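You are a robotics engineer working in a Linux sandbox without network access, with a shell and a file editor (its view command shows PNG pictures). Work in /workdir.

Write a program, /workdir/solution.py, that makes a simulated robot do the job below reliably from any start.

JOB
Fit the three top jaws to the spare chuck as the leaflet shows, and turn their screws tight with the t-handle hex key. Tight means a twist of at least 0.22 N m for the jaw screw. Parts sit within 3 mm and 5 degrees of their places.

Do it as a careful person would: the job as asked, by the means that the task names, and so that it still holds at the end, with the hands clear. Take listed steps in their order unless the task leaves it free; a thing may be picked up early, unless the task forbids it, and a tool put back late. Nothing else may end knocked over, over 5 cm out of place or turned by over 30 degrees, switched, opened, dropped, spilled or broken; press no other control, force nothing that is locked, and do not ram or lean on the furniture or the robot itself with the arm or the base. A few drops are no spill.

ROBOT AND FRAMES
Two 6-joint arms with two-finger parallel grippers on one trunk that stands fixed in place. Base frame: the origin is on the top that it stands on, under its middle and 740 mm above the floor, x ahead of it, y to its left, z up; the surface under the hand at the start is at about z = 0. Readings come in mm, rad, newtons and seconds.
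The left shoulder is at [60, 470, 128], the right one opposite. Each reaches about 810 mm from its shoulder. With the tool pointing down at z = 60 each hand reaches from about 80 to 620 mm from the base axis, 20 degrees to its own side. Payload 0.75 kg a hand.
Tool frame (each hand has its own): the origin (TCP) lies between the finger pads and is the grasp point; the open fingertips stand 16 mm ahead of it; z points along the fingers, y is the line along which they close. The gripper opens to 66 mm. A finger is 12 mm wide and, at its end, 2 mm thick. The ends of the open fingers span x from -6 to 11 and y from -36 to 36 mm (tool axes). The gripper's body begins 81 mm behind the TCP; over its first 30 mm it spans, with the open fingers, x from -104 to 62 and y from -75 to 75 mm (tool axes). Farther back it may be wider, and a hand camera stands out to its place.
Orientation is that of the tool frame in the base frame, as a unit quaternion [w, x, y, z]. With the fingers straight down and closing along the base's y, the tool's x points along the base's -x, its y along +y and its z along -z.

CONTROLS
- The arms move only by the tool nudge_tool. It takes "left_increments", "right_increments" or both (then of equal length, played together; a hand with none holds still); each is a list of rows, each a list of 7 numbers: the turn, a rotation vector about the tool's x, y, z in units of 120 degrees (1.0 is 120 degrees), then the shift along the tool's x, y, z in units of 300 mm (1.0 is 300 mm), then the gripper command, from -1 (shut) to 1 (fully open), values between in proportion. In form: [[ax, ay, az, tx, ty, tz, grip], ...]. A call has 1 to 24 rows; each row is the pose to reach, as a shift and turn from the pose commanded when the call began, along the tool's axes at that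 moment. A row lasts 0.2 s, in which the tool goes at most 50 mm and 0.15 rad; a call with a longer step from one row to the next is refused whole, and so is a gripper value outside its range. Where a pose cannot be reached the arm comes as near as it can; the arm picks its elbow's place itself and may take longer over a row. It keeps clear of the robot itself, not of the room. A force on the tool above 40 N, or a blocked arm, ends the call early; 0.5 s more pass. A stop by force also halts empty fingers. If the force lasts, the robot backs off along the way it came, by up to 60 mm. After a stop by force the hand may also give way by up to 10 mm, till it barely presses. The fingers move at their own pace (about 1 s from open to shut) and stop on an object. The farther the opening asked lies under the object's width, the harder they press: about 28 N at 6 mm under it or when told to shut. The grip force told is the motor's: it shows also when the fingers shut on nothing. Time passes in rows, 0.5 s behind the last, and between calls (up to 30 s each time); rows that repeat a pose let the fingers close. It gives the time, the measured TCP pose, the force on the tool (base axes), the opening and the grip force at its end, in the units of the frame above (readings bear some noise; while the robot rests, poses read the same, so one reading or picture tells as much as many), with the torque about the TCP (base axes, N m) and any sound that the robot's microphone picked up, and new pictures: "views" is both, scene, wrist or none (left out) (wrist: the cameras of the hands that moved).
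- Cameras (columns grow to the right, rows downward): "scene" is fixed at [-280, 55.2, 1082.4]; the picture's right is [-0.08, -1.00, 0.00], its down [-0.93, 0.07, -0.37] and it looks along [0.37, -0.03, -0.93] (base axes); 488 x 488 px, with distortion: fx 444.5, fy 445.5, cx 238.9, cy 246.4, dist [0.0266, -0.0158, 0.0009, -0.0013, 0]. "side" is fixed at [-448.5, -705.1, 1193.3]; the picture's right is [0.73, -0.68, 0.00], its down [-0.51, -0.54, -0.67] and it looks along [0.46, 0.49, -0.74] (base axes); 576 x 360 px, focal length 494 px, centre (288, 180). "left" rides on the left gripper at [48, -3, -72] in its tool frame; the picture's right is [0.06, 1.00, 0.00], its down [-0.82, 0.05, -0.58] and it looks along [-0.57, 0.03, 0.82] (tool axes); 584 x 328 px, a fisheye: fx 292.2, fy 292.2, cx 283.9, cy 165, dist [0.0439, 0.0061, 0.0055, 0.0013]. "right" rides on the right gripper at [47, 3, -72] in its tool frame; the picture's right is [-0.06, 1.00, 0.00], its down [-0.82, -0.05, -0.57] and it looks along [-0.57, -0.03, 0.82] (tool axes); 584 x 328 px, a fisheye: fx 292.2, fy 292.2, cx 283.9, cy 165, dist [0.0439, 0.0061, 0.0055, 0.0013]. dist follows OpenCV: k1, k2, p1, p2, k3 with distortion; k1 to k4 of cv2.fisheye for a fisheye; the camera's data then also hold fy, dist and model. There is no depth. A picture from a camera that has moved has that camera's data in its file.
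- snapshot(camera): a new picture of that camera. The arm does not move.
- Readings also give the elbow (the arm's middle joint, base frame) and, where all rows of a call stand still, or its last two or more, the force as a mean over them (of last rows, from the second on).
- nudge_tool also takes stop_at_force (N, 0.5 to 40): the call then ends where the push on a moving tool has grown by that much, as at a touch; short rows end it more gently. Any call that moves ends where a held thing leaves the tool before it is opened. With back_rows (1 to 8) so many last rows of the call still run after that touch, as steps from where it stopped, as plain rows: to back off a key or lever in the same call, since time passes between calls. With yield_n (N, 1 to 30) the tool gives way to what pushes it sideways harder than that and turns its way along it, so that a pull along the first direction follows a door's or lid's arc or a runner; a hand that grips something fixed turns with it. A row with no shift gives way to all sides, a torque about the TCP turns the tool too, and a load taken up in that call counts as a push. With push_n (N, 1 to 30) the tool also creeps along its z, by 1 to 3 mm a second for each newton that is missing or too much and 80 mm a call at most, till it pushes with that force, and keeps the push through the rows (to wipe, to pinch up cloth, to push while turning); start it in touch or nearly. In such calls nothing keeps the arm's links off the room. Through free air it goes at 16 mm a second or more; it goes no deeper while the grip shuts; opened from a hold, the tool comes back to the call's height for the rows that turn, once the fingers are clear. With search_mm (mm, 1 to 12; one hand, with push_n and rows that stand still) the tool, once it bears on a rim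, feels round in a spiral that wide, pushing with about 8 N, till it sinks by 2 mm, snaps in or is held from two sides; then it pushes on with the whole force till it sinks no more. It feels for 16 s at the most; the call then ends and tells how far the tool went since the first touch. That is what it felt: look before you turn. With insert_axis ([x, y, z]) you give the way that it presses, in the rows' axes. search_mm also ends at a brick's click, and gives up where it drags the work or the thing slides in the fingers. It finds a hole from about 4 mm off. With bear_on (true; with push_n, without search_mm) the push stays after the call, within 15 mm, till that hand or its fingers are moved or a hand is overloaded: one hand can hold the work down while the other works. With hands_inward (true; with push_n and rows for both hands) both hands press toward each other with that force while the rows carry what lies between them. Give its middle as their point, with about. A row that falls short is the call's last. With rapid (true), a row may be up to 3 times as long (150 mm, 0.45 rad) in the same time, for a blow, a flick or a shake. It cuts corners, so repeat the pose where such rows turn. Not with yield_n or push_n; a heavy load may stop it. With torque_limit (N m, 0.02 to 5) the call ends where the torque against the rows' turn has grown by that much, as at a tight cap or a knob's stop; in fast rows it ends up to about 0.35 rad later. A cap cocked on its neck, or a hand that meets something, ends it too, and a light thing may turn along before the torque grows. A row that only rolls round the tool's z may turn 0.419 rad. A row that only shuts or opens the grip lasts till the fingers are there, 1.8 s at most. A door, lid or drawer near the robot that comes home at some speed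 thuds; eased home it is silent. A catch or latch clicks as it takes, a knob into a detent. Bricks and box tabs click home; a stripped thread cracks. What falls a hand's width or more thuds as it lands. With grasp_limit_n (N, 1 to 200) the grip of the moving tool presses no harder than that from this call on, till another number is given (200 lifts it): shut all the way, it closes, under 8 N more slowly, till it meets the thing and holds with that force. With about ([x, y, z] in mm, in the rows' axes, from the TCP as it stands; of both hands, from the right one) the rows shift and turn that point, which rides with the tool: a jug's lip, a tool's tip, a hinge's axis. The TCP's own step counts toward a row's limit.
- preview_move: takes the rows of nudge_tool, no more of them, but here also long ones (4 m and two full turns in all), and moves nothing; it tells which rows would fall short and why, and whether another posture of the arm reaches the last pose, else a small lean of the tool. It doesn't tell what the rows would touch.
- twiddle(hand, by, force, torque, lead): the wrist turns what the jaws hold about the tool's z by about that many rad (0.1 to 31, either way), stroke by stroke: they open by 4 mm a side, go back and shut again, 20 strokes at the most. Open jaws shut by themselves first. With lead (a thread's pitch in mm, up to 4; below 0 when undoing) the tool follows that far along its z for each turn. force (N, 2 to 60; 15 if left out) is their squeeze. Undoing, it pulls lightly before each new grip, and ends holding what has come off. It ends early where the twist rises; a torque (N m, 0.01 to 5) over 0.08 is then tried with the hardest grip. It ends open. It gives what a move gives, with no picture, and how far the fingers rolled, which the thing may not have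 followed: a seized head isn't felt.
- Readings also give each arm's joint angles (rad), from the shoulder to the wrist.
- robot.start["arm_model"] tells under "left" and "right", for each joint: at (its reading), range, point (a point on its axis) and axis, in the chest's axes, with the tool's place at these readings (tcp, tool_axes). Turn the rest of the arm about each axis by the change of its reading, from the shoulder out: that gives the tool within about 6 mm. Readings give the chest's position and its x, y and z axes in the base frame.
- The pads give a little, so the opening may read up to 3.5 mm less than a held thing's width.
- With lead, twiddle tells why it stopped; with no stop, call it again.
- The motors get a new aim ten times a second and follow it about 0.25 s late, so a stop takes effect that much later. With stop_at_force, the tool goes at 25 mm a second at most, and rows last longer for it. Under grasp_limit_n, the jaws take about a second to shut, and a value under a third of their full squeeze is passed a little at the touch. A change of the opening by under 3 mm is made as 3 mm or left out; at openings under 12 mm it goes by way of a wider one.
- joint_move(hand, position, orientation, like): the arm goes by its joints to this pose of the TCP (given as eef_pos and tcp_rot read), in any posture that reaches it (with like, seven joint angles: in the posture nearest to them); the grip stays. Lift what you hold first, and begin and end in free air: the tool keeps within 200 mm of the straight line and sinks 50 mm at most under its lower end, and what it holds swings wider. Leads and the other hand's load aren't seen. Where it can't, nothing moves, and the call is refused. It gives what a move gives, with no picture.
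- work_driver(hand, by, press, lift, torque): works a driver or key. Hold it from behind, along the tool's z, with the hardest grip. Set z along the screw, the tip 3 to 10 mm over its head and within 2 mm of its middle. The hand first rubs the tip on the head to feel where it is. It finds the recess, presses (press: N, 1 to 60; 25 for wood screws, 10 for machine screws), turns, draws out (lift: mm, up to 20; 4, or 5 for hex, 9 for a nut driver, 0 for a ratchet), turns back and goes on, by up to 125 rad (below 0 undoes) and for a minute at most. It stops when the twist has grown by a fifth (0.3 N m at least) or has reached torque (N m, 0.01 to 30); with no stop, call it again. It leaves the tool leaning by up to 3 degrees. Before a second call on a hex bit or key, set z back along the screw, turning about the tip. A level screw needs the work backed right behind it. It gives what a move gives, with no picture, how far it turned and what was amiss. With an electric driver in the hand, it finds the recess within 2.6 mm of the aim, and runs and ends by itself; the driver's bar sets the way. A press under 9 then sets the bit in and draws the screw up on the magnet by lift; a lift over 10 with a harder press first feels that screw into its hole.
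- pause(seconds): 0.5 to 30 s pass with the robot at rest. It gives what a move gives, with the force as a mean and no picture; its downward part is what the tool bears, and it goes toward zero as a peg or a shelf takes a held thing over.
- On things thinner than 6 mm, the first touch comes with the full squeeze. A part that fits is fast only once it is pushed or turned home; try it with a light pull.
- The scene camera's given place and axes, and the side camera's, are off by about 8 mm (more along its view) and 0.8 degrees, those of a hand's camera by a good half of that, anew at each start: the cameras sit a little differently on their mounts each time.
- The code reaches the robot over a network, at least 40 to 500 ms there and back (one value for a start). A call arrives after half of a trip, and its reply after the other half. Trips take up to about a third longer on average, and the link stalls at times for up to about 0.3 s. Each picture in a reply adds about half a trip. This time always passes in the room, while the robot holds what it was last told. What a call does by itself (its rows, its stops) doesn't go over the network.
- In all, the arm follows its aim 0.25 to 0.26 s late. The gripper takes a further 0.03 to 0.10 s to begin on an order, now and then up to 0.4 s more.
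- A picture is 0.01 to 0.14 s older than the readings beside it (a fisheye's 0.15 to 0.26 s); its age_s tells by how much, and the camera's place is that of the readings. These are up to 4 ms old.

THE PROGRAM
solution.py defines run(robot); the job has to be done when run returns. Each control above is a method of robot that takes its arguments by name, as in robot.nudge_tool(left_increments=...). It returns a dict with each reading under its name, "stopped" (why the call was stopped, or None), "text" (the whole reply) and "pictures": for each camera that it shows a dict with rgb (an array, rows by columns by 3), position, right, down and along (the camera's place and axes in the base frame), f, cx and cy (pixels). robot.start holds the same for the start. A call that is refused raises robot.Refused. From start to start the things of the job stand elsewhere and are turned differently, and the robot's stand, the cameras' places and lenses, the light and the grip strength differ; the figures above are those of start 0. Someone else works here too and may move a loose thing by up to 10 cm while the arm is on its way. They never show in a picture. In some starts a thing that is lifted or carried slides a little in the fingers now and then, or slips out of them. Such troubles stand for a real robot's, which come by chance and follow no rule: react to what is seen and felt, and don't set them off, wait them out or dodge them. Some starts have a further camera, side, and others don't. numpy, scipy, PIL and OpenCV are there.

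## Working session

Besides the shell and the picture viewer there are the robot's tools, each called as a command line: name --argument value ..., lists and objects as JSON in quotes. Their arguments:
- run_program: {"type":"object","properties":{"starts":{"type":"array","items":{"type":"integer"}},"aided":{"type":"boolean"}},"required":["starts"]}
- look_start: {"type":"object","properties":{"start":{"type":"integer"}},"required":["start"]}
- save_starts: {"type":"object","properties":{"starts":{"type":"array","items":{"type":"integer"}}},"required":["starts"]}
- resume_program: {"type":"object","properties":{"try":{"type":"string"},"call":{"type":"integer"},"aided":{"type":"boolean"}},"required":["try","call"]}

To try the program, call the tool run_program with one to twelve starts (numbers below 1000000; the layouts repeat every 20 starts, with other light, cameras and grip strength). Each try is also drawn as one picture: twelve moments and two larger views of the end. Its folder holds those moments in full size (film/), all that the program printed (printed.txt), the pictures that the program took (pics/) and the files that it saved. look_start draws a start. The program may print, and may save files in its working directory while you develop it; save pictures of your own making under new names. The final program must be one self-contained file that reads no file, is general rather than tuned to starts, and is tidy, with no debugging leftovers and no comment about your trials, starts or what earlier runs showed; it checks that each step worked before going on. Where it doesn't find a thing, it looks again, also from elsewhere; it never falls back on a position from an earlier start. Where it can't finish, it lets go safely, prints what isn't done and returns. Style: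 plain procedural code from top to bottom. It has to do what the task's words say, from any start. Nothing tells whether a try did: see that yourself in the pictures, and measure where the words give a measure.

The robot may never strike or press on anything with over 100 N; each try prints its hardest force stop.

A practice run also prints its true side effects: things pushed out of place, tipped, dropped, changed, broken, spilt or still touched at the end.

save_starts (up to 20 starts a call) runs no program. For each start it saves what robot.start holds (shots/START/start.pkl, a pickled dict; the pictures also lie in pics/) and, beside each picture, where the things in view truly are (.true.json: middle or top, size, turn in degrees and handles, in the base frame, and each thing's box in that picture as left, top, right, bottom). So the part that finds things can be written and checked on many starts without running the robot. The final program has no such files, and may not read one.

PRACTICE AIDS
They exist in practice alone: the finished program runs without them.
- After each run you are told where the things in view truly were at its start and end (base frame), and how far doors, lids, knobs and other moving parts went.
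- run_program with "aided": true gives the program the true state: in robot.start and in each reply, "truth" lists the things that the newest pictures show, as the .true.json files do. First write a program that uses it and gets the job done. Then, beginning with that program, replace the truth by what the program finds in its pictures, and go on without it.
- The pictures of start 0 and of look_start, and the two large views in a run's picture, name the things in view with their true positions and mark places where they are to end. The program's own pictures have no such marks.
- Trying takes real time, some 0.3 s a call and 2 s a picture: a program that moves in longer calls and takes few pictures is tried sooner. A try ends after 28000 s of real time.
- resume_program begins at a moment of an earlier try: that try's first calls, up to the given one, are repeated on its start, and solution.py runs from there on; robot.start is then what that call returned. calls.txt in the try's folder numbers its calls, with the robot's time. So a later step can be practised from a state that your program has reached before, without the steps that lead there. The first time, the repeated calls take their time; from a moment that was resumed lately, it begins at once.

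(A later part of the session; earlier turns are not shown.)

```bash
cd /workdir && cat dev/lib0.py dev/kin.py dev/tri.py dev/mont.py dev/zoom.py
```

```text
import numpy as np, cv2, pickle, time
from scipy.spatial.transform import Rotation as Rot
LOG=[]
def q2R(q): return Rot.from_quat([q[1],q[2],q[3],q[0]]).as_matrix()
def R2q(R):
    q=Rot.from_matrix(R).as_quat(); return [float(q[3]),float(q[0]),float(q[1]),float(q[2])]
def rz(a): return Rot.from_euler('z',a,degrees=True).as_matrix()
def ry(a): return Rot.from_euler('y',a,degrees=True).as_matrix()
def rx(a): return Rot.from_euler('x',a,degrees=True).as_matrix()
DOWN=np.diag([-1.,1,-1])
def show(r,h):
    R=q2R(r[h+'_tcp_rot'])
    print('  ',round(r['time'],1),h,r[h+'_eef_pos'],np.round(np.degrees(Rot.from_matrix(R@DOWN.T).as_rotvec()),1),'F',r[h+'_contact_force'],'w',r[h+'_width'],r[h+'_grip_force'],r['stopped'],r[h+'_joint angles'])
def log(tag,r):
    LOG.append((tag,r)); return r
def jm(robot,h,p,R,**k):
    try:
        r=robot.joint_move(hand=h,position=[float(x) for x in p],orientation=R2q(R),**k)
    except robot.Refused as e:
        print('refused',h,p,e); return None
    show(r,h); return log('jm',r)
def snap(robot,c,tag='snap'):
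    return log(tag,robot.snapshot(camera=c))
def save():
    pickle.dump(LOG,open('log.pkl','wb'))
CMD={}; GRIP={'left':1.0,'right':1.0}; LAST={}
def setup(robot):
    r=robot.start; LAST['r']=r
    for h in ('left','right'):
        CMD[h]=(np.array(r[h+'_eef_pos'],float),q2R(r[h+'_tcp_rot']))
    log('start',r)
def jmove(robot,h,p,R,**k):
    r=jm(robot,h,p,R,**k)
    if r is not None:
        CMD[h]=(np.array(p,float),R); LAST['r']=r; r['cmd']=(h,)+CMD[h]
    return r
def go(robot,h,p,R=None,grip=None,step=30,astep=0.12,hold=0,quiet=False,**k):
    p=np.array(p,float)
    if grip is not None: GRIP[h]=grip
    if R is None: R=CMD[h][1]
    while True:
        p0,R0=CMD[h]
        t=R0.T@(p-p0); a=Rot.from_matrix(R0.T@R).as_rotvec()
        n=max(1,int(np.ceil(max(np.linalg.norm(t)/step,np.linalg.norm(a)/astep))))
        m=min(n,24-hold)
        rows=[[*(a*i/n/np.radians(120)),*(t*i/n/300),GRIP[h]] for i in range(1,m+1)]
        if m==n: rows+= [rows[-1]]*hold
        kk=dict(k)
        if m<n: kk.pop('views',None)
        r=robot.nudge_tool(**{h+'_increments':[[float(x) for x in w] for w in rows]},**kk)
        CMD[h]=(p0+R0@t*m/n,R0@Rot.from_rotvec(a*m/n).as_matrix())
        if r['stopped'] and 'now the measured' in r['stopped']: CMD[h]=pose(r,h)
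        r['cmd']=(h,)+CMD[h]; LAST['r']=r
        log('go',r)
        if not quiet: show(r,h)
        if m==n or r['stopped']: return r
def ori(yaw,tilt=0): return rz(yaw)@ry(-tilt)@DOWN
def look(robot,h):
    r=robot.pause(seconds=0.5); r['cmd']=(h,)+CMD[h]; log('pause',r)
    return snap(robot,h)

def pose(r,h): return np.array(r[h+'_eef_pos'],float),q2R(r[h+'_tcp_rot'])
SHOULDER={'left':np.array([60.,470,128]),'right':np.array([60.,-470,128])}
UPPER=np.hypot(300,59.55); UPPER_A=np.arctan2(59.55,300); FORE=300.; HAND=199.8
def Rz(a): c,s=np.cos(a),np.sin(a); return np.array([[c,-s,0],[s,c,0],[0,0,1.]])
def Ry(a): c,s=np.cos(a),np.sin(a); return np.array([[c,0,s],[0,1.,0],[-s,0,c]])
def fk(h,q):
    A=Rz(q[0])@Ry(q[1]); B=A@Ry(q[2]); R=B@Rz(q[3])@Ry(q[4])@Rz(q[5])
    return SHOULDER[h]+A@[59.55,0,300]+B@[0,0,FORE]+R@[0,0,HAND],R
def ik(h,p,R):
    w=np.asarray(p,float)-R[:,2]*HAND-SHOULDER[h]
    d=np.linalg.norm(w); c=(d*d-UPPER**2-FORE**2)/(2*UPPER*FORE)
    if abs(c)>1: return None
    e=np.arccos(c)
    q0=np.arctan2(w[1],w[0]); q1=np.arctan2(np.hypot(w[0],w[1]),w[2])-np.arctan2(FORE*np.sin(e),UPPER+FORE*c)-UPPER_A
    q2=e+UPPER_A
    M=(Rz(q0)@Ry(q1+q2)).T@R
    return np.array([q0,q1,q2,np.arctan2(M[1,2],M[0,2]),np.arccos(M[2,2]),np.arctan2(M[2,1],-M[2,0])])
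import sys;sys.path.insert(0,'dev')
from vis import *
import pickle
from zoom import crop
from mont import mont
def pics(run):
    out=[];last=None
    for tag,r in pickle.load(open(f'runs/{run}/log.pkl','rb')):
        if 'time' in r: last=r
        for c,p in (r.get('pictures') or {}).items():
            if c in('left','right') and tag!='start': out.append((c,p,last))
    return out
def tool(r,h):
    q=r[h+'_tcp_rot']; return frame(Rotation.from_quat([*q[1:],q[0]]).as_matrix(),r[h+'_eef_pos'])
import sys,glob,cv2,numpy as np,os
def mont(files,out,cols=2,scale=1.0,rot=False):
    ims=[]
    for f in files:
        im=cv2.imread(f) if isinstance(f,str) else f
        if rot: im=im[::-1,::-1].copy()
        im=cv2.resize(im,None,fx=scale,fy=scale,interpolation=cv2.INTER_CUBIC if scale>1 else cv2.INTER_AREA)
        if isinstance(f,str): cv2.putText(im,os.path.basename(f)[:-4],(3,14),0,0.5,(0,255,255),1)
        ims.append(im)
    H=max(i.shape[0] for i in ims);W=max(i.shape[1] for i in ims)
    ims=[cv2.copyMakeBorder(i,0,H-i.shape[0],0,W-i.shape[1],0) for i in ims]
    while len(ims)%cols: ims.append(ims[0]*0)
    cv2.imwrite(out,np.vstack([np.hstack(ims[i:i+cols]) for i in range(0,len(ims),cols)]))
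if __name__=='__main__':
    mont(sys.argv[5:],sys.argv[1],int(sys.argv[2]),float(sys.argv[3]),int(sys.argv[4]))
import cv2,numpy as np
def crop(im,b,s=6,g=0.5,grid=True):
    if isinstance(im,str): im=cv2.imread(im)
    c=im[b[1]:b[3],b[0]:b[2]]
    c=(255*(c/255.)**g).astype(np.uint8)
    c=cv2.resize(c,None,fx=s,fy=s,interpolation=cv2.INTER_CUBIC)
    if grid:
        for x in range(-(-b[0]//10)*10,b[2],10):
            X=int((x-b[0]+.5)*s); cv2.line(c,(X,0),(X,6),(0,255,255),1)
            if x%20==0: cv2.putText(c,str(x),(X-12,18),0,0.4,(0,255,255),1)
        for y in range(-(-b[1]//10)*10,b[3],10):
            Y=int((y-b[1]+.5)*s); cv2.line(c,(0,Y),(6,Y),(0,255,255),1)
            if y%20==0: cv2.putText(c,str(y),(8,Y+4),0,0.4,(0,255,255),1)
    return c
```

```bash
cd /workdir && cat dev/vis.py dev/models0.py
```

```text
import cv2
import numpy as np
from scipy.spatial.transform import Rotation

# ---------------------------------------------------------------- poses

def frame(R=np.eye(3), p=(0, 0, 0)):
    T = np.eye(4)
    T[:3, :3], T[:3, 3] = R, p
    return T


def shift(x=0, y=0, z=0):
    return frame(p=(x, y, z))


def turn(axis, degrees):
    return frame(Rotation.from_euler(axis, degrees, degrees=True).as_matrix())


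def inv(T):
    return frame(T[:3, :3].T, -T[:3, :3].T @ T[:3, 3])


def apply(T, points):
    return np.asarray(points, float) @ T[:3, :3].T + T[:3, 3]


def exp(v):
    """Pose from three turns (rad) and three shifts (mm)."""
    return frame(Rotation.from_rotvec(v[:3]).as_matrix(), v[3:])


def log(T):
    return np.r_[Rotation.from_matrix(T[:3, :3]).as_rotvec(), T[:3, 3]]


def unit(v):
    return v / (np.linalg.norm(v, axis=-1, keepdims=True) + 1e-12)


def yaw_of(T):
    return np.degrees(np.arctan2(T[1, 0], T[0, 0]))


def wrap(degrees, period=360):
    return (degrees + period / 2) % period - period / 2

# ---------------------------------------------------------------- cameras

def camera_pose(pic):
    R = np.column_stack([pic["right"], pic["down"], pic["along"]])
    return frame(Rotation.from_matrix(R).as_matrix(), pic["position"])


def project(pic, P):
    """Pixels of points that are given in the camera's frame."""
    k = pic.get("dist", np.zeros(5))
    if pic.get("model") == "fisheye":
        r = np.hypot(P[..., 0], P[..., 1]) + 1e-9
        a = np.arctan2(r, P[..., 2])
        b = a * a
        s = a * (1 + b * (k[0] + b * (k[1] + b * (k[2] + b * k[3])))) / r
        x, y = P[..., 0] * s, P[..., 1] * s
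    else:
        z = np.maximum(P[..., 2], 1.0)
        u, v = P[..., 0] / z, P[..., 1] / z
        b = np.minimum(u * u + v * v, 1.5)
        s = 1 + b * (k[0] + b * (k[1] + b * k[4]))
        x = u * s + 2 * k[2] * u * v + k[3] * (b + 2 * u * u)
        y = v * s + 2 * k[3] * u * v + k[2] * (b + 2 * v * v)
    return np.stack([pic["f"] * x + pic["cx"], pic.get("fy", pic["f"]) * y + pic["cy"]], -1)


def rays(pic, pixels):
    """Unit rays in the camera's frame through the pixels."""
    K = np.array([[pic["f"], 0, pic["cx"]], [0, pic.get("fy", pic["f"]), pic["cy"]], [0, 0, 1.0]])
    k = np.asarray(pic.get("dist", np.zeros(5)), float)
    undistort = cv2.fisheye.undistortPoints if pic.get("model") == "fisheye" else cv2.undistortPoints
    xy = undistort(np.asarray(pixels, float).reshape(-1, 1, 2), K, k).reshape(-1, 2)
    return unit(np.column_stack([xy, np.ones(len(xy))]))


def on_level(pic, camera, pixels, z):
    """Where the rays through the pixels meet the level z."""
    d = rays(pic, pixels) @ camera[:3, :3].T
    return camera[:3, 3] + d * ((z - camera[2, 3]) / np.minimum(d[:, 2:], -1e-3))

# ---------------------------------------------------------------- shapes

def prism(outline, z0, z1):
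    """A convex solid as its bounding planes: rows of outward normal and offset."""
    a = np.array(outline, float)
    d = np.roll(a, -1, 0) - a
    n = unit(np.column_stack([d[:, 1], -d[:, 0]]))
    sides = np.column_stack([n, np.zeros(len(a)), -(n * a).sum(1)])
    return np.vstack([sides, [0, 0, 1, -z1], [0, 0, -1, z0]])


def box(x0, x1, y0, y1, z0, z1):
    return prism([(x0, y0), (x1, y0), (x1, y1), (x0, y1)], z0, z1)


def drum(radius, z0, z1, x=0, y=0, sides=16):
    a = np.arange(sides) * 2 * np.pi / sides
    return prism(np.column_stack([x + radius * np.cos(a), y + radius * np.sin(a)]), z0, z1)


def line(a, b, count):
    """Edge samples: rows of point and direction."""
    a, b = np.array(a, float), np.array(b, float)
    s = (np.arange(count)[:, None] + 1) / (count + 1)
    return np.hstack([a + s * (b - a), np.tile(unit(b - a), (count, 1))])


def ring(radius, z, count, x=0, y=0, first=0, last=360):
    a = np.radians(first + (np.arange(count) + 0.5) * (last - first) / count)
    c, s, o = np.cos(a), np.sin(a), np.zeros(count)
    return np.column_stack([x + radius * c, y + radius * s, o + z, -s, c, o])


def both_sides(edges):
    return edges + [e * [1, -1, 1, 1, -1, 1] for e in edges]


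def shape(solids, edges):
    return {"solids": list(solids), "edges": np.vstack(edges)}


def placed(model, T):
    e = model["edges"]
    return {"solids": [s @ inv(T) for s in model["solids"]],
            "edges": np.hstack([apply(T, e[:, :3]), e[:, 3:] @ T[:3, :3].T])}


def joined(*models):
    return shape([s for m in models for s in m["solids"]], [m["edges"] for m in models])


def hidden(points, eye, solids, grow=-0.05):
    """Which points have one of the solids between them and the eye."""
    out = np.zeros(len(points), bool)
    for planes in solids:
        start = points @ planes[:, :3].T + planes[:, 3] - grow
        rate = (eye - points) @ planes[:, :3].T
        t = -start / np.where(np.abs(rate) < 1e-9, 1e-9, rate)
        enter = np.where(rate < 0, t, 0).max(1).clip(0)
        leave = np.where(rate >= 0, t, 1).min(1).clip(None, 1)
        out |= enter < leave
    return out

# ---------------------------------------------------------------- fitting

def sample(image, pixels):
    xy = np.asarray(pixels, np.float32)
    flat = xy.reshape(len(xy), -1, 2)
    out = cv2.remap(image, flat, None, cv2.INTER_LINEAR, borderMode=cv2.BORDER_REPLICATE)
    return out.reshape(xy.shape[:-1] + image.shape[2:])


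def visible_edges(pic, model, T, blocked):
    """Index, pixel and normal of the edge samples that the camera sees. T: the model in the camera's frame."""
    e = model["edges"]
    P = apply(T, e[:, :3])
    uv = project(pic, P)
    along = project(pic, P + 0.2 * e[:, 3:] @ T[:3, :3].T) - uv
    rows, columns = pic["rgb"].shape[:2]
    ok = (P[:, 2] > 5) & (uv > 3).all(1) & (uv < [columns - 4, rows - 4]).all(1)
    ok &= np.linalg.norm(along, axis=1) * P[:, 2] > 0.05 * pic["f"]
    i = np.flatnonzero(ok)
    i = i[~hidden(e[i, :3], inv(T)[:3, 3], model["solids"])]
    i = i[~hidden(P[i], np.zeros(3), blocked, 0.6)]
    return i, uv[i], unit(along[i]) @ [[0, 1], [-1, 0]]


def find_steps(pic, uv, normal, reach):
    """Offset along each normal to the likeliest step in colour, and how clear that step is."""
    if "smooth" not in pic:
        pic["smooth"] = cv2.GaussianBlur(pic["rgb"].astype(np.float32), (0, 0), 0.6)
    s = np.arange(-np.ceil(reach) - 1, np.ceil(reach) + 1.1, 0.5)
    tangent = normal @ [[0, 1], [-1, 0]]
    grid = (uv[:, None, None] + s[None, :, None, None] * normal[:, None, None]
            + np.arange(-2, 3)[None, None, :, None] * tangent[:, None, None])
    profile = sample(pic["smooth"], grid).mean(2)
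    slope = np.linalg.norm(profile[:, 2:] - profile[:, :-2], axis=2)
    level = np.linalg.norm(profile[:, 1:-1], axis=2)
    left, mid, right = slope[:, :-2], slope[:, 1:-1], slope[:, 2:]
    clear = np.clip(mid / (7 + 0.07 * level[:, 1:-1]), 0, 4)
    score = np.where((mid >= left) & (mid > right), np.sqrt(clear), 0) * np.exp(-(s[2:-2] / reach) ** 2)
    r, k = np.arange(len(uv)), score.argmax(1)
    bend = np.minimum(left[r, k] - 2 * mid[r, k] + right[r, k], -1e-6)
    offset = s[2:-2][k] + 0.25 * np.clip((left[r, k] - right[r, k]) / bend, -1, 1)
    return offset, np.where(score[r, k] > 0, np.clip(clear[r, k] - 0.25, 0, 1), 0)


def crowding(uv, normal):
    """True for samples that have another edge running close beside them."""
    d = uv[None] - uv[:, None]
    across = np.abs((d * normal[:, None]).sum(2))
    near = (np.linalg.norm(d, axis=2) < 6) & (across > 0.7) & (across < 3)
    return (near & (np.abs(normal @ normal.T) > 0.9)).any(1)


def fit(pic, model, T, blocked=(), prior=None, spread=(0.1, 0.1, 0.1, 20, 20, 20), reaches=(6, 4, 3, 2, 2)):
    """Draws the model's edges onto the picture's. T and prior: the model in the camera's frame.

    Gives the pose, the share of the visible edges that were found, and the information on the pose.
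    """
    prior = T if prior is None else prior
    pull = np.diag(1 / np.array(spread, float) ** 2)
    share, H = 0.0, pull
    for reach in reaches:
        i, uv, normal = visible_edges(pic, model, T, blocked)
        if len(i) < 12:
            return T, 0.0, pull
        offset, clear = find_steps(pic, uv, normal, reach)
        weight = clear * np.where(crowding(uv, normal), 0.2, 1)
        target, P = uv + offset[:, None] * normal, model["edges"][i, :3]
        for _ in range(3):
            now = project(pic, apply(T, P))
            error = ((target - now) * normal).sum(1)
            J = np.column_stack([((project(pic, apply(T @ exp(d), P)) - now) * normal).sum(1) / 1e-4
                                 for d in np.eye(6) * 1e-4])
            w = weight / (1 + (error / (0.3 * reach)) ** 2) ** 2
            H = J.T @ (w[:, None] * J) + pull
            T = T @ exp(np.linalg.solve(H, J.T @ (w * error) + pull @ log(inv(T) @ prior)))
        share = float(np.mean(np.minimum(2 * clear, 1) * (np.abs(error) < 1.0)))
    return T, share, H


def edge_maps(pic):
    """How clear an edge is at each pixel, for eight directions of its normal."""
    if "maps" not in pic:
        image = cv2.GaussianBlur(pic["rgb"].astype(np.float32), (0, 0), 1.0)
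        gx, gy = cv2.Sobel(image, -1, 1, 0, scale=0.125), cv2.Sobel(image, -1, 0, 1, scale=0.125)
        floor = 4 + 0.03 * np.linalg.norm(image, axis=2)
        xx, xy, yy = (gx * gx).sum(2), (gx * gy).sum(2), (gy * gy).sum(2)
        total = xx + yy + 1e-6
        maps = []
        for a in np.arange(8) * np.pi / 8:
            c, s = np.cos(a), np.sin(a)
            part = ((xx * c * c + 2 * xy * c * s + yy * s * s) / total) ** 3
            maps.append(cv2.GaussianBlur((part * total / (total + floor ** 2)).astype(np.float32), (0, 0), 1.0))
        pic["maps"] = np.pad(maps, ((0, 0), (64, 64), (64, 64)))
    return pic["maps"]


def slide_search(pic, model, poses, blocked=(), pixels=30):
    """Of the poses, each slid over the picture by up to so many pixels, the one that lies best on edges."""
    maps, best = edge_maps(pic), (0.0, poses[0])
    for T in poses:
        i, uv, normal = visible_edges(pic, model, T, blocked)
        if len(i) < 12:
            continue
        k = np.round(np.arctan2(normal[:, 1], normal[:, 0]) * 8 / np.pi).astype(int) % 8
        total = sum(maps[d, v - pixels:v + pixels + 1, u - pixels:u + pixels + 1]
                    for d, (u, v) in zip(k, np.round(uv).astype(int) + 64)) / (len(i) + 10)
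        v, u = np.unravel_index(total.argmax(), total.shape)
        if total[v, u] > best[0]:
            a, b = rays(pic, [uv.mean(0), uv.mean(0) + [u - pixels, v - pixels]])
            middle = apply(T, model["edges"][i, :3]).mean(0)
            best = (float(total[v, u]), frame(p=(b - a) * np.linalg.norm(middle)) @ T)
    return best[1], best[0]
from vis import *
CH=dict(R=80,H=68,ch=1.5,bore=20,br=55,bd=8,r0=20,r1=82,r2=51,w=15,h=6,sw=6.5,t0=32,t1=42,th=3,fl=15.5,lip=7.5,bot=22,lw=9.25,pa=95,pt=12)
def chuck(d=CH,extra=True):
    g=type('g',(),d); T=g.H+g.h
    solids=[box(g.r0,g.r2,-g.w,g.w,T-g.bot,T),box(g.r2,g.r1,g.sw,g.w,T-g.lip,T),box(g.r2,g.r1,-g.w,-g.sw,T-g.lip,T),
            box(g.r2,g.r1,g.lw,g.w,T-g.fl,T-g.lip+.2),box(g.r2,g.r1,-g.w,-g.lw,T-g.fl,T-g.lip+.2),box(g.r2,g.r1,-g.w,g.w,T-g.bot,T-g.fl),box(g.t0,g.t1,-g.w,g.w,T-1,T+g.th)]
    e=both_sides([line((g.r0,g.w,T),(g.t0,g.w,T),4),line((g.t1,g.w,T),(g.r1,g.w,T),18),line((g.t0,g.w,T+g.th),(g.t1,g.w,T+g.th),3),
        line((g.r0,g.w,g.H),(77,g.w,g.H),22),line((g.r2,g.sw,T),(g.r1,g.sw,T),14),line((g.r1,g.sw,T),(g.r1,g.w,T),4),
        line((g.r1,g.w,T-g.bot),(g.r1,g.w,T),9),line((g.r1,g.sw,T-g.lip),(g.r1,g.sw,T),3),line((g.r1,g.lw,T-g.lip),(g.r1,g.lw,T-g.fl),3)])
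    e+=[line((g.r0,-g.w,T),(g.r0,g.w,T),10),line((g.r2,-g.sw,T),(g.r2,g.sw,T),6),line((g.r1,-g.w,T-g.bot),(g.r1,g.w,T-g.bot),12),line((g.r1,-g.lw,T-g.fl),(g.r1,g.lw,T-g.fl),8),
        line((g.t0,-g.w,T+g.th),(g.t0,g.w,T+g.th),8),line((g.t1,-g.w,T+g.th),(g.t1,g.w,T+g.th),8),line((g.t0,-g.w,T),(g.t0,g.w,T),8),line((g.t1,-g.w,T),(g.t1,g.w,T),8)]
    e+=[ring(g.bd,g.H,20,g.br*.5,g.br*.866025),ring(g.R,g.H-g.ch,50,first=13,last=107)]
    a=np.radians(np.linspace(11,109,14))
    solids.append(prism([(20,g.w)]+[(g.R*np.cos(x),g.R*np.sin(x)) for x in a]+[(20*-.5+g.w*.866,20*.866+g.w*.5)],g.pt,g.H-g.ch))
    one=shape(solids,e)
    plate=shape([drum(g.R,0,T-g.bot,sides=24)],[line((g.pa,-g.pa+8,g.pt),(g.pa,g.pa-8,g.pt),3)])
    return joined(*[placed(one,turn('z',a)) for a in (0,120,240)],plate) if extra else one
NUT=dict(l=15,bw=8.5,bh=7,nw=5.6,nh=18.5,hr=4.3)
def nut(d=NUT):
    g=type('g',(),d)
    e=[line((-g.l,g.nw,g.nh),(g.l,g.nw,g.nh),14),line((-g.l,g.nw,g.bh),(g.l,g.nw,g.bh),14),line((-g.l,g.bw,g.bh),(g.l,g.bw,g.bh),14),line((-g.l,g.bw,0),(g.l,g.bw,0),14)]
    for x in (-g.l,g.l):
        e+=[line((x,g.nw,g.bh),(x,g.nw,g.nh),5),line((x,g.bw,0),(x,g.bw,g.bh),3),line((x,g.nw,g.bh),(x,g.bw,g.bh),1),line((x,0,g.nh),(x,g.nw,g.nh),4),line((x,0,0),(x,g.bw,0),5)]
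    return shape([box(-g.l,g.l,-g.bw,g.bw,0,g.bh),box(-g.l,g.l,-g.nw,g.nw,0,g.nh)],both_sides(e)+[ring(g.hr,g.nh,16)])
JAW=dict(x0=-31.5,x1=31.5,w=15,nw=4.5,xc=-20,xs=-3,h1=28,h2=40,hx=14,hr=8.7,g0=-17,g1=-7,gh=3.5,sw=6.2,sh=3.5)
def jaw(d=JAW):
    g=type('g',(),d)
    nose=[(g.x0,-g.nw),(g.xc,-g.w),(g.xs,-g.w),(g.xs,g.w),(g.xc,g.w),(g.x0,g.nw)]
    e=[line((g.x0,g.nw,g.h2),(g.xc,g.w,g.h2),7),line((g.xc,g.w,g.h2),(g.xs,g.w,g.h2),8),line((g.xs,0,g.h2),(g.xs,g.w,g.h2),6),line((g.x0,0,g.h2),(g.x0,g.nw,g.h2),2),
       line((g.xs,g.w,g.h1),(g.x1,g.w,g.h1),16),line((g.x1,0,g.h1),(g.x1,g.w,g.h1),7),line((g.xs,0,g.h1),(g.xs,g.w,g.h1),5),line((g.xs,g.w,g.h1),(g.xs,g.w,g.h2),4),
       line((g.x1,g.w,0),(g.x1,g.w,g.h1),8),line((g.xc,g.w,0),(g.xc,g.w,g.h2),8),line((g.x0,g.nw,0),(g.x0,g.nw,g.h2),8),
       line((g.g1,g.w,0),(g.x1,g.w,0),8),line((g.x0,g.nw,0),(g.xc,g.w,0),3),line((g.x1,g.sw,0),(g.x1,g.w,0),3),
       line((g.g0,g.w,g.gh),(g.g1,g.w,g.gh),4),line((g.g0,g.w,0),(g.g0,g.w,g.gh),1),line((g.g1,g.w,0),(g.g1,g.w,g.gh),1),line((g.x1,0,g.sh),(g.x1,g.sw,g.sh),3),line((g.x1,g.sw,0),(g.x1,g.sw,g.sh),1)]
    return shape([prism(nose,0,g.h2),box(g.xs-1,g.x1,-g.w,g.w,0,g.h1)],both_sides(e)+[ring(g.hr,g.h1,24,g.hx)])
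def draw(pic,items,s=2,blocked=(),g=0.7):
    im=cv2.resize((255*(pic['rgb'][:,:,::-1]/255.)**g).astype(np.uint8),None,fx=s,fy=s,interpolation=cv2.INTER_CUBIC)
    for k,(m,T) in enumerate(items):
        i,uv,n=visible_edges(pic,m,T,blocked)
        for p in uv: cv2.circle(im,tuple(int(v) for v in np.round(((p+.5)*s-.5)*16)),int(16*max(.8,s*.35)),[(0,0,255),(0,255,0),(255,0,255),(255,255,0)][k%4],-1,cv2.LINE_AA,4)
    return im
```

View /workdir/v/l12.png

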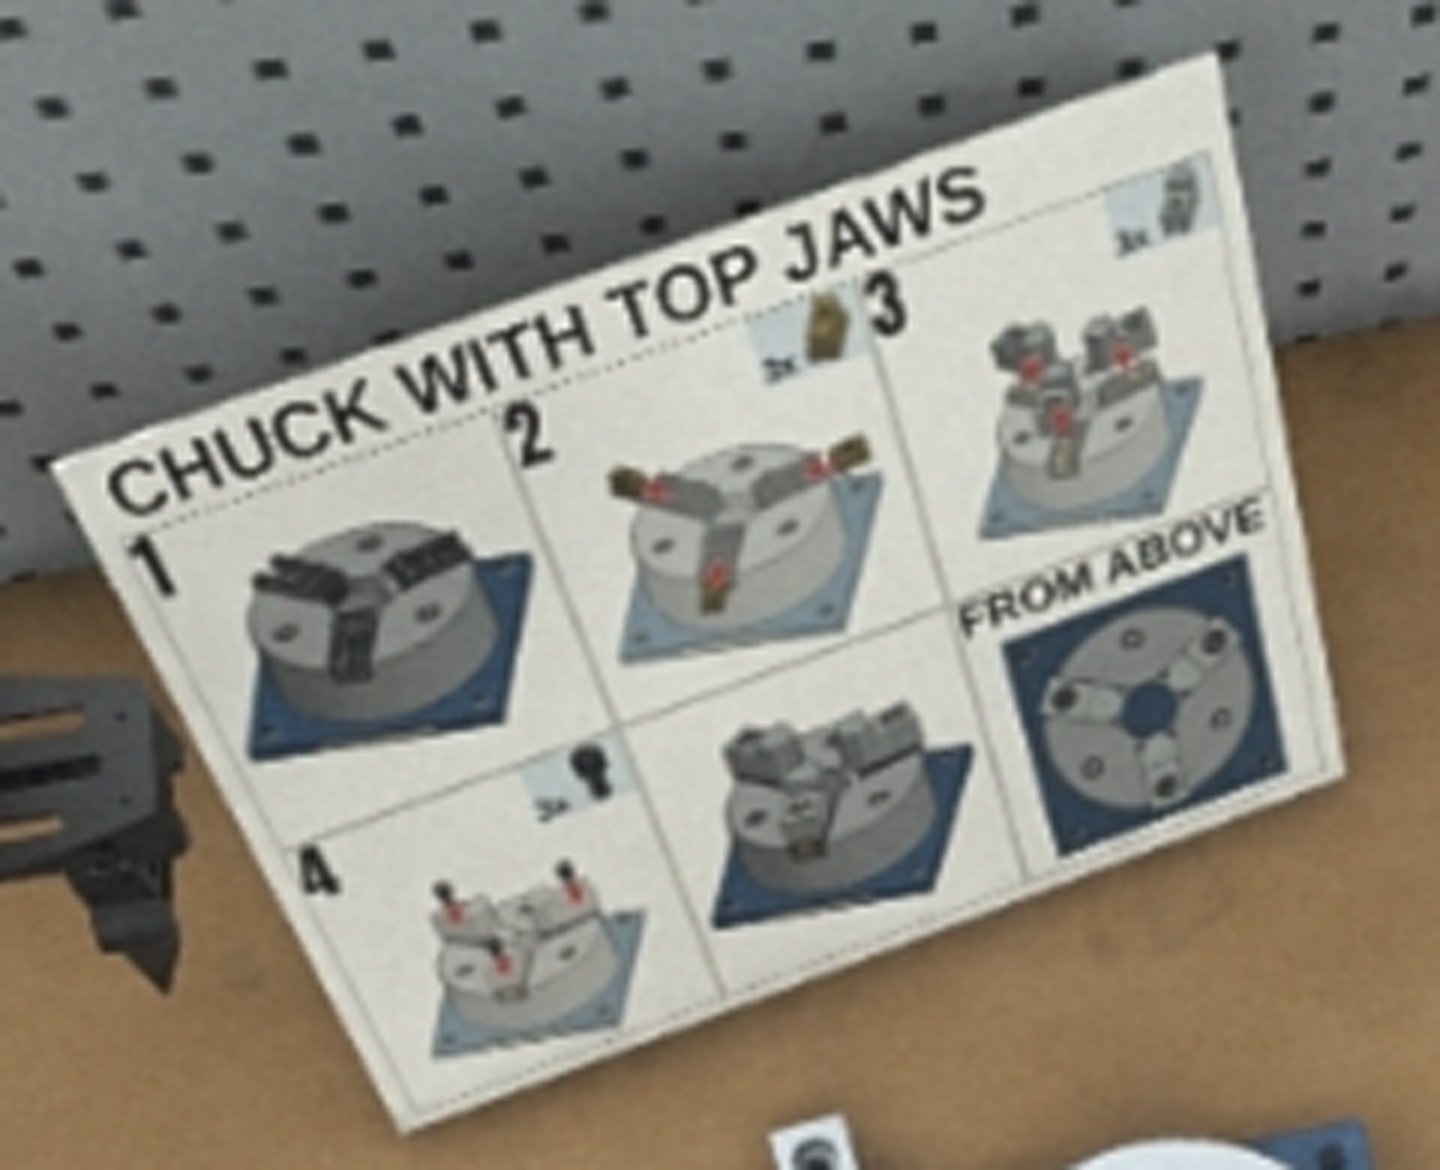

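View /workdir/start0/pics/000_scene.png

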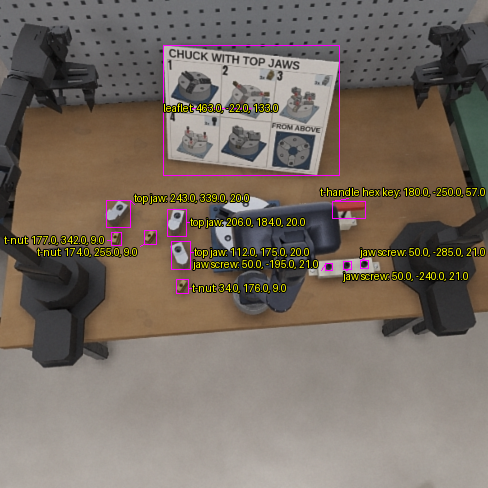

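```bash
cd /workdir && cat shots/0/pics/*scene.true.json | head -c 2500; echo; ls shots/0 shots/0/pics; ls runs/005_start8/pics | wc -l; ls runs/006_start8/pics; cat dev/e3.py dev/e4.py
```

```text
{"time_s": 0.0, "things": [{"name": "t-nut", "centre": [34.0, 176.0, 9.0], "size": [30.0, 17.0, 18.0], "yaw": -36.0, "tilt": 0, "foot_top_z": [0.0, 19.0], "box": [176, 279, 188, 293]}, {"name": "top jaw", "centre": [206.0, 184.0, 20.0], "size": [63.0, 30.0, 40.0], "yaw": -16.0, "tilt": 0, "foot_top_z": [0.0, 40.0], "box": [167, 209, 186, 236]}, {"name": "t-nut", "centre": [174.0, 255.0, 9.0], "size": [30.0, 17.0, 18.0], "yaw": -34.0, "tilt": 0, "foot_top_z": [0.0, 19.0], "box": [144, 230, 156, 244]}, {"name": "top jaw", "centre": [112.0, 175.0, 20.0], "size": [63.0, 30.0, 40.0], "yaw": 20.0, "tilt": 0, "foot_top_z": [0.0, 40.0], "box": [171, 241, 190, 269]}, {"name": "t-nut", "centre": [177.0, 342.0, 9.0], "size": [30.0, 17.0, 18.0], "yaw": -16.0, "tilt": 0, "foot_top_z": [0.0, 19.0], "box": [111, 232, 121, 245]}, {"name": "top jaw", "centre": [243.0, 339.0, 20.0], "size": [63.0, 30.0, 40.0], "yaw": -35.0, "tilt": 0, "foot_top_z": [0.0, 40.0], "box": [106, 200, 130, 227]}, {"name": "jaw screw", "centre": [50.0, -195.0, 21.0], "size": [16.0, 16.0, 30.0], "yaw": -90.0, "tilt": 0, "foot_top_z": [6.0, 36.0], "box": [325, 263, 332, 270]}, {"name": "jaw screw", "centre": [50.0, -240.0, 21.0], "size": [16.0, 16.0, 30.0], "yaw": -90.0, "tilt": 0, "foot_top_z": [6.0, 36.0], "box": [343, 261, 351, 269]}, {"name": "jaw screw", "centre": [50.0, -285.0, 21.0], "size": [16.0, 16.0, 30.0], "yaw": -90.0, "tilt": 0, "foot_top_z": [6.0, 36.0], "box": [360, 260, 368, 268]}, {"name": "t-handle hex key", "centre": [180.0, -250.0, 57.0], "size": [84.0, 18.0, 102.0], "yaw": -90.0, "tilt": 0, "foot_top_z":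 [6.0, 108.0], "box": [332, 201, 365, 218]}, {"name": "leaflet", "centre": [463.0, -22.0, 133.0], "size": [420.0, 193.0, 265.0], "yaw": -101.0, "tilt": 0, "foot_top_z": [0.0, 265.0], "box": [163, 45, 339, 175]}]}
shots/0:
pics
start.pkl

shots/0/pics:
000_left.json
000_left.png
000_left.true.json
000_right.json
000_right.png
000_right.true.json
000_scene.json
000_scene.png
000_scene.true.json
000_side.json
000_side.png
000_side.true.json
158
000_left.json
000_left.png
000_right.json
000_right.png
000_scene.json
000_scene.png
000_side.json
000_side.png
006_left.json
006_left.png
009_left.json
009_left.png
013_left.json
013_left.png
016_left.json
016_left.png
020_left.json
020_left.png
023_left.json
023_left.png
027_left.json
027_left.png
031_left.json
031_left.png
034_right.json
034_right.png
038_right.json
038_right.png
041_right.json
041_right.png
045_right.json
045_right.png
048_right.json
048_right.png
052_right.json
052_right.png
055_right.json
055_right.png
059_right.json
059_right.png
101_right.json
101_right.png
105_right.json
105_right.png
108_right.json
108_right.png
112_right.json
112_right.png
115_right.json
115_right.png
119_right.json
119_right.png
122_right.json
122_right.png
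126_right.json
126_right.png
129_right.json
129_right.png
133_right.json
133_right.png
136_right.json
136_right.png
140_right.json
140_right.png
143_right.json
143_right.png
147_right.json
147_right.png
152_right.json
152_right.png
155_right.json
155_right.png
159_right.json
159_right.png
162_right.json
162_right.png
166_right.json
166_right.png
def run(robot):
    setup(robot)
    L='left'
    jmove(robot,L,[220,200,220],ori(-90))
    go(robot,L,[165,20,160],ori(-90,-15))
    q=ik(L,*CMD[L])
    for j,st in ((0,0.1),(1,0.25),(2,0.2),(3,0.3),(4,0.3),(5,0.3)):
        for s,n in ((1,10),(-1,20),(1,10)):
            for i in range(n):
                q[j]+=np.radians(s*st); r=go(robot,L,*fk(L,q),quiet=True); r['j']=j
                if i%5==4: look(robot,L)
    def v(p,y,t,h=L):
        go(robot,h,p,ori(y,t)); look(robot,h)
    go(robot,L,[248,365,150],ori(-26))
    for a in [([248,365,100],-26,-20),([248,365,80],-26,0),([248,365,80],-70,0),([248,365,80],-116,0),([248,365,80],-160,0),([248,365,80],-190,0),([275,352,70],-190,25),([280,349,60],-190,40),([280,349,100],-190,0),
              ([248,365,100],-26,0),([248,365,80],20,0),([248,365,80],64,0),([235,338,80],64,20),([235,338,100],64,0),([248,365,100],-100,0),([255,380,65],-116,30),([255,380,100],-116,0)]:
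        v(*a)
    go(robot,L,[150,280,150],ori(-60))
    go(robot,L,[4,232,100],ori(-90))
    for a in [([4,232,60],-108,-20),([4,232,50],-108,0),([4,232,50],-150,10),([4,232,50],-198,0),([10,230,50],-198,20),([20,227,50],-198,38),([4,232,60],-198,0),([4,232,60],-60,0),([4,232,50],-18,0),([4,232,150],-18,0)]:
        v(*a)
    save()
def prev(robot,h,p,R):
    p0,R0=CMD[h]
    t=R0.T@(np.array(p,float)-p0); a=Rot.from_matrix(R0.T@R).as_rotvec()
    try:
        r=robot.preview_move(**{h+'_increments':[[float(x) for x in (*(a/np.radians(120)),*(t/300),GRIP[h])]]})
        return r['text']
    except robot.Refused as e: return 'REF '+str(e)
def run(robot):
    setup(robot)
    L,Rr='left','right'
    jmove(robot,L,[200,330,120],ori(-90,-20)); jmove(robot,Rr,[250,-370,150],ori(90,-20))
    for h in (L,Rr):
        for g in (1,0.6,0.2,-0.2,-0.5,-0.7,-1,1):
            go(robot,h,*CMD[h],grip=g,hold=4); look(robot,h)
    go(robot,L,[170,150,200],ori(-90))
    go(robot,L,[160,0,150],ori(-90))
    for y in (0,-180):
      go(robot,L,[160,0,150],ori(y/2-45))
      for x in (130,100,80,60,40):
        for t in (0,15,30):
            print(x,y,t,prev(robot,L,[x,0,90],ori(y,t if y else -t))[:300])
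    go(robot,L,[220,200,220],ori(-90))
    def v(p,y,t,h=Rr):
        go(robot,h,p,ori(y,t)); look(robot,h)
    go(robot,Rr,[200,-250,220],ori(90))
    for a in [([180,-250,220],90,-20),([180,-250,160],90,-10),([180,-250,160],40,0),([180,-250,160],0,0),([140,-250,150],0,20),([110,-250,120],0,20),([90,-250,90],0,20),([50,-240,120],0,0),([50,-240,80],0,-10),([50,-240,80],45,0),([50,-240,80],90,0),([50,-240,70],180,20),([50,-240,130],180,0),([50,-240,200],90,0)]:
        v(*a)
    # the right camera looks at the left hand
    go(robot,Rr,[200,-100,250],ori(90,40))
    go(robot,L,[200,130,230],ori(0))
    look(robot,Rr)
    go(robot,L,[200,130,230],ori(-90)); look(robot,Rr)
    go(robot,L,[200,130,230],ori(-180)); look(robot,Rr)
    go(robot,L,[200,60,230],ori(-180),grip=-1); look(robot,Rr)
    go(robot,L,[200,60,230],ori(-90),grip=-1); look(robot,Rr)
    for i in range(8): show(robot.pause(seconds=0.5),L)
    save()
```

```bash
cd /workdir && python3 dev/mont.py v/a.png 3 1.1 0 $(ls runs/004_start8/pics/*left.png | sed -n 2,13p)
```

```text
(no output)
```

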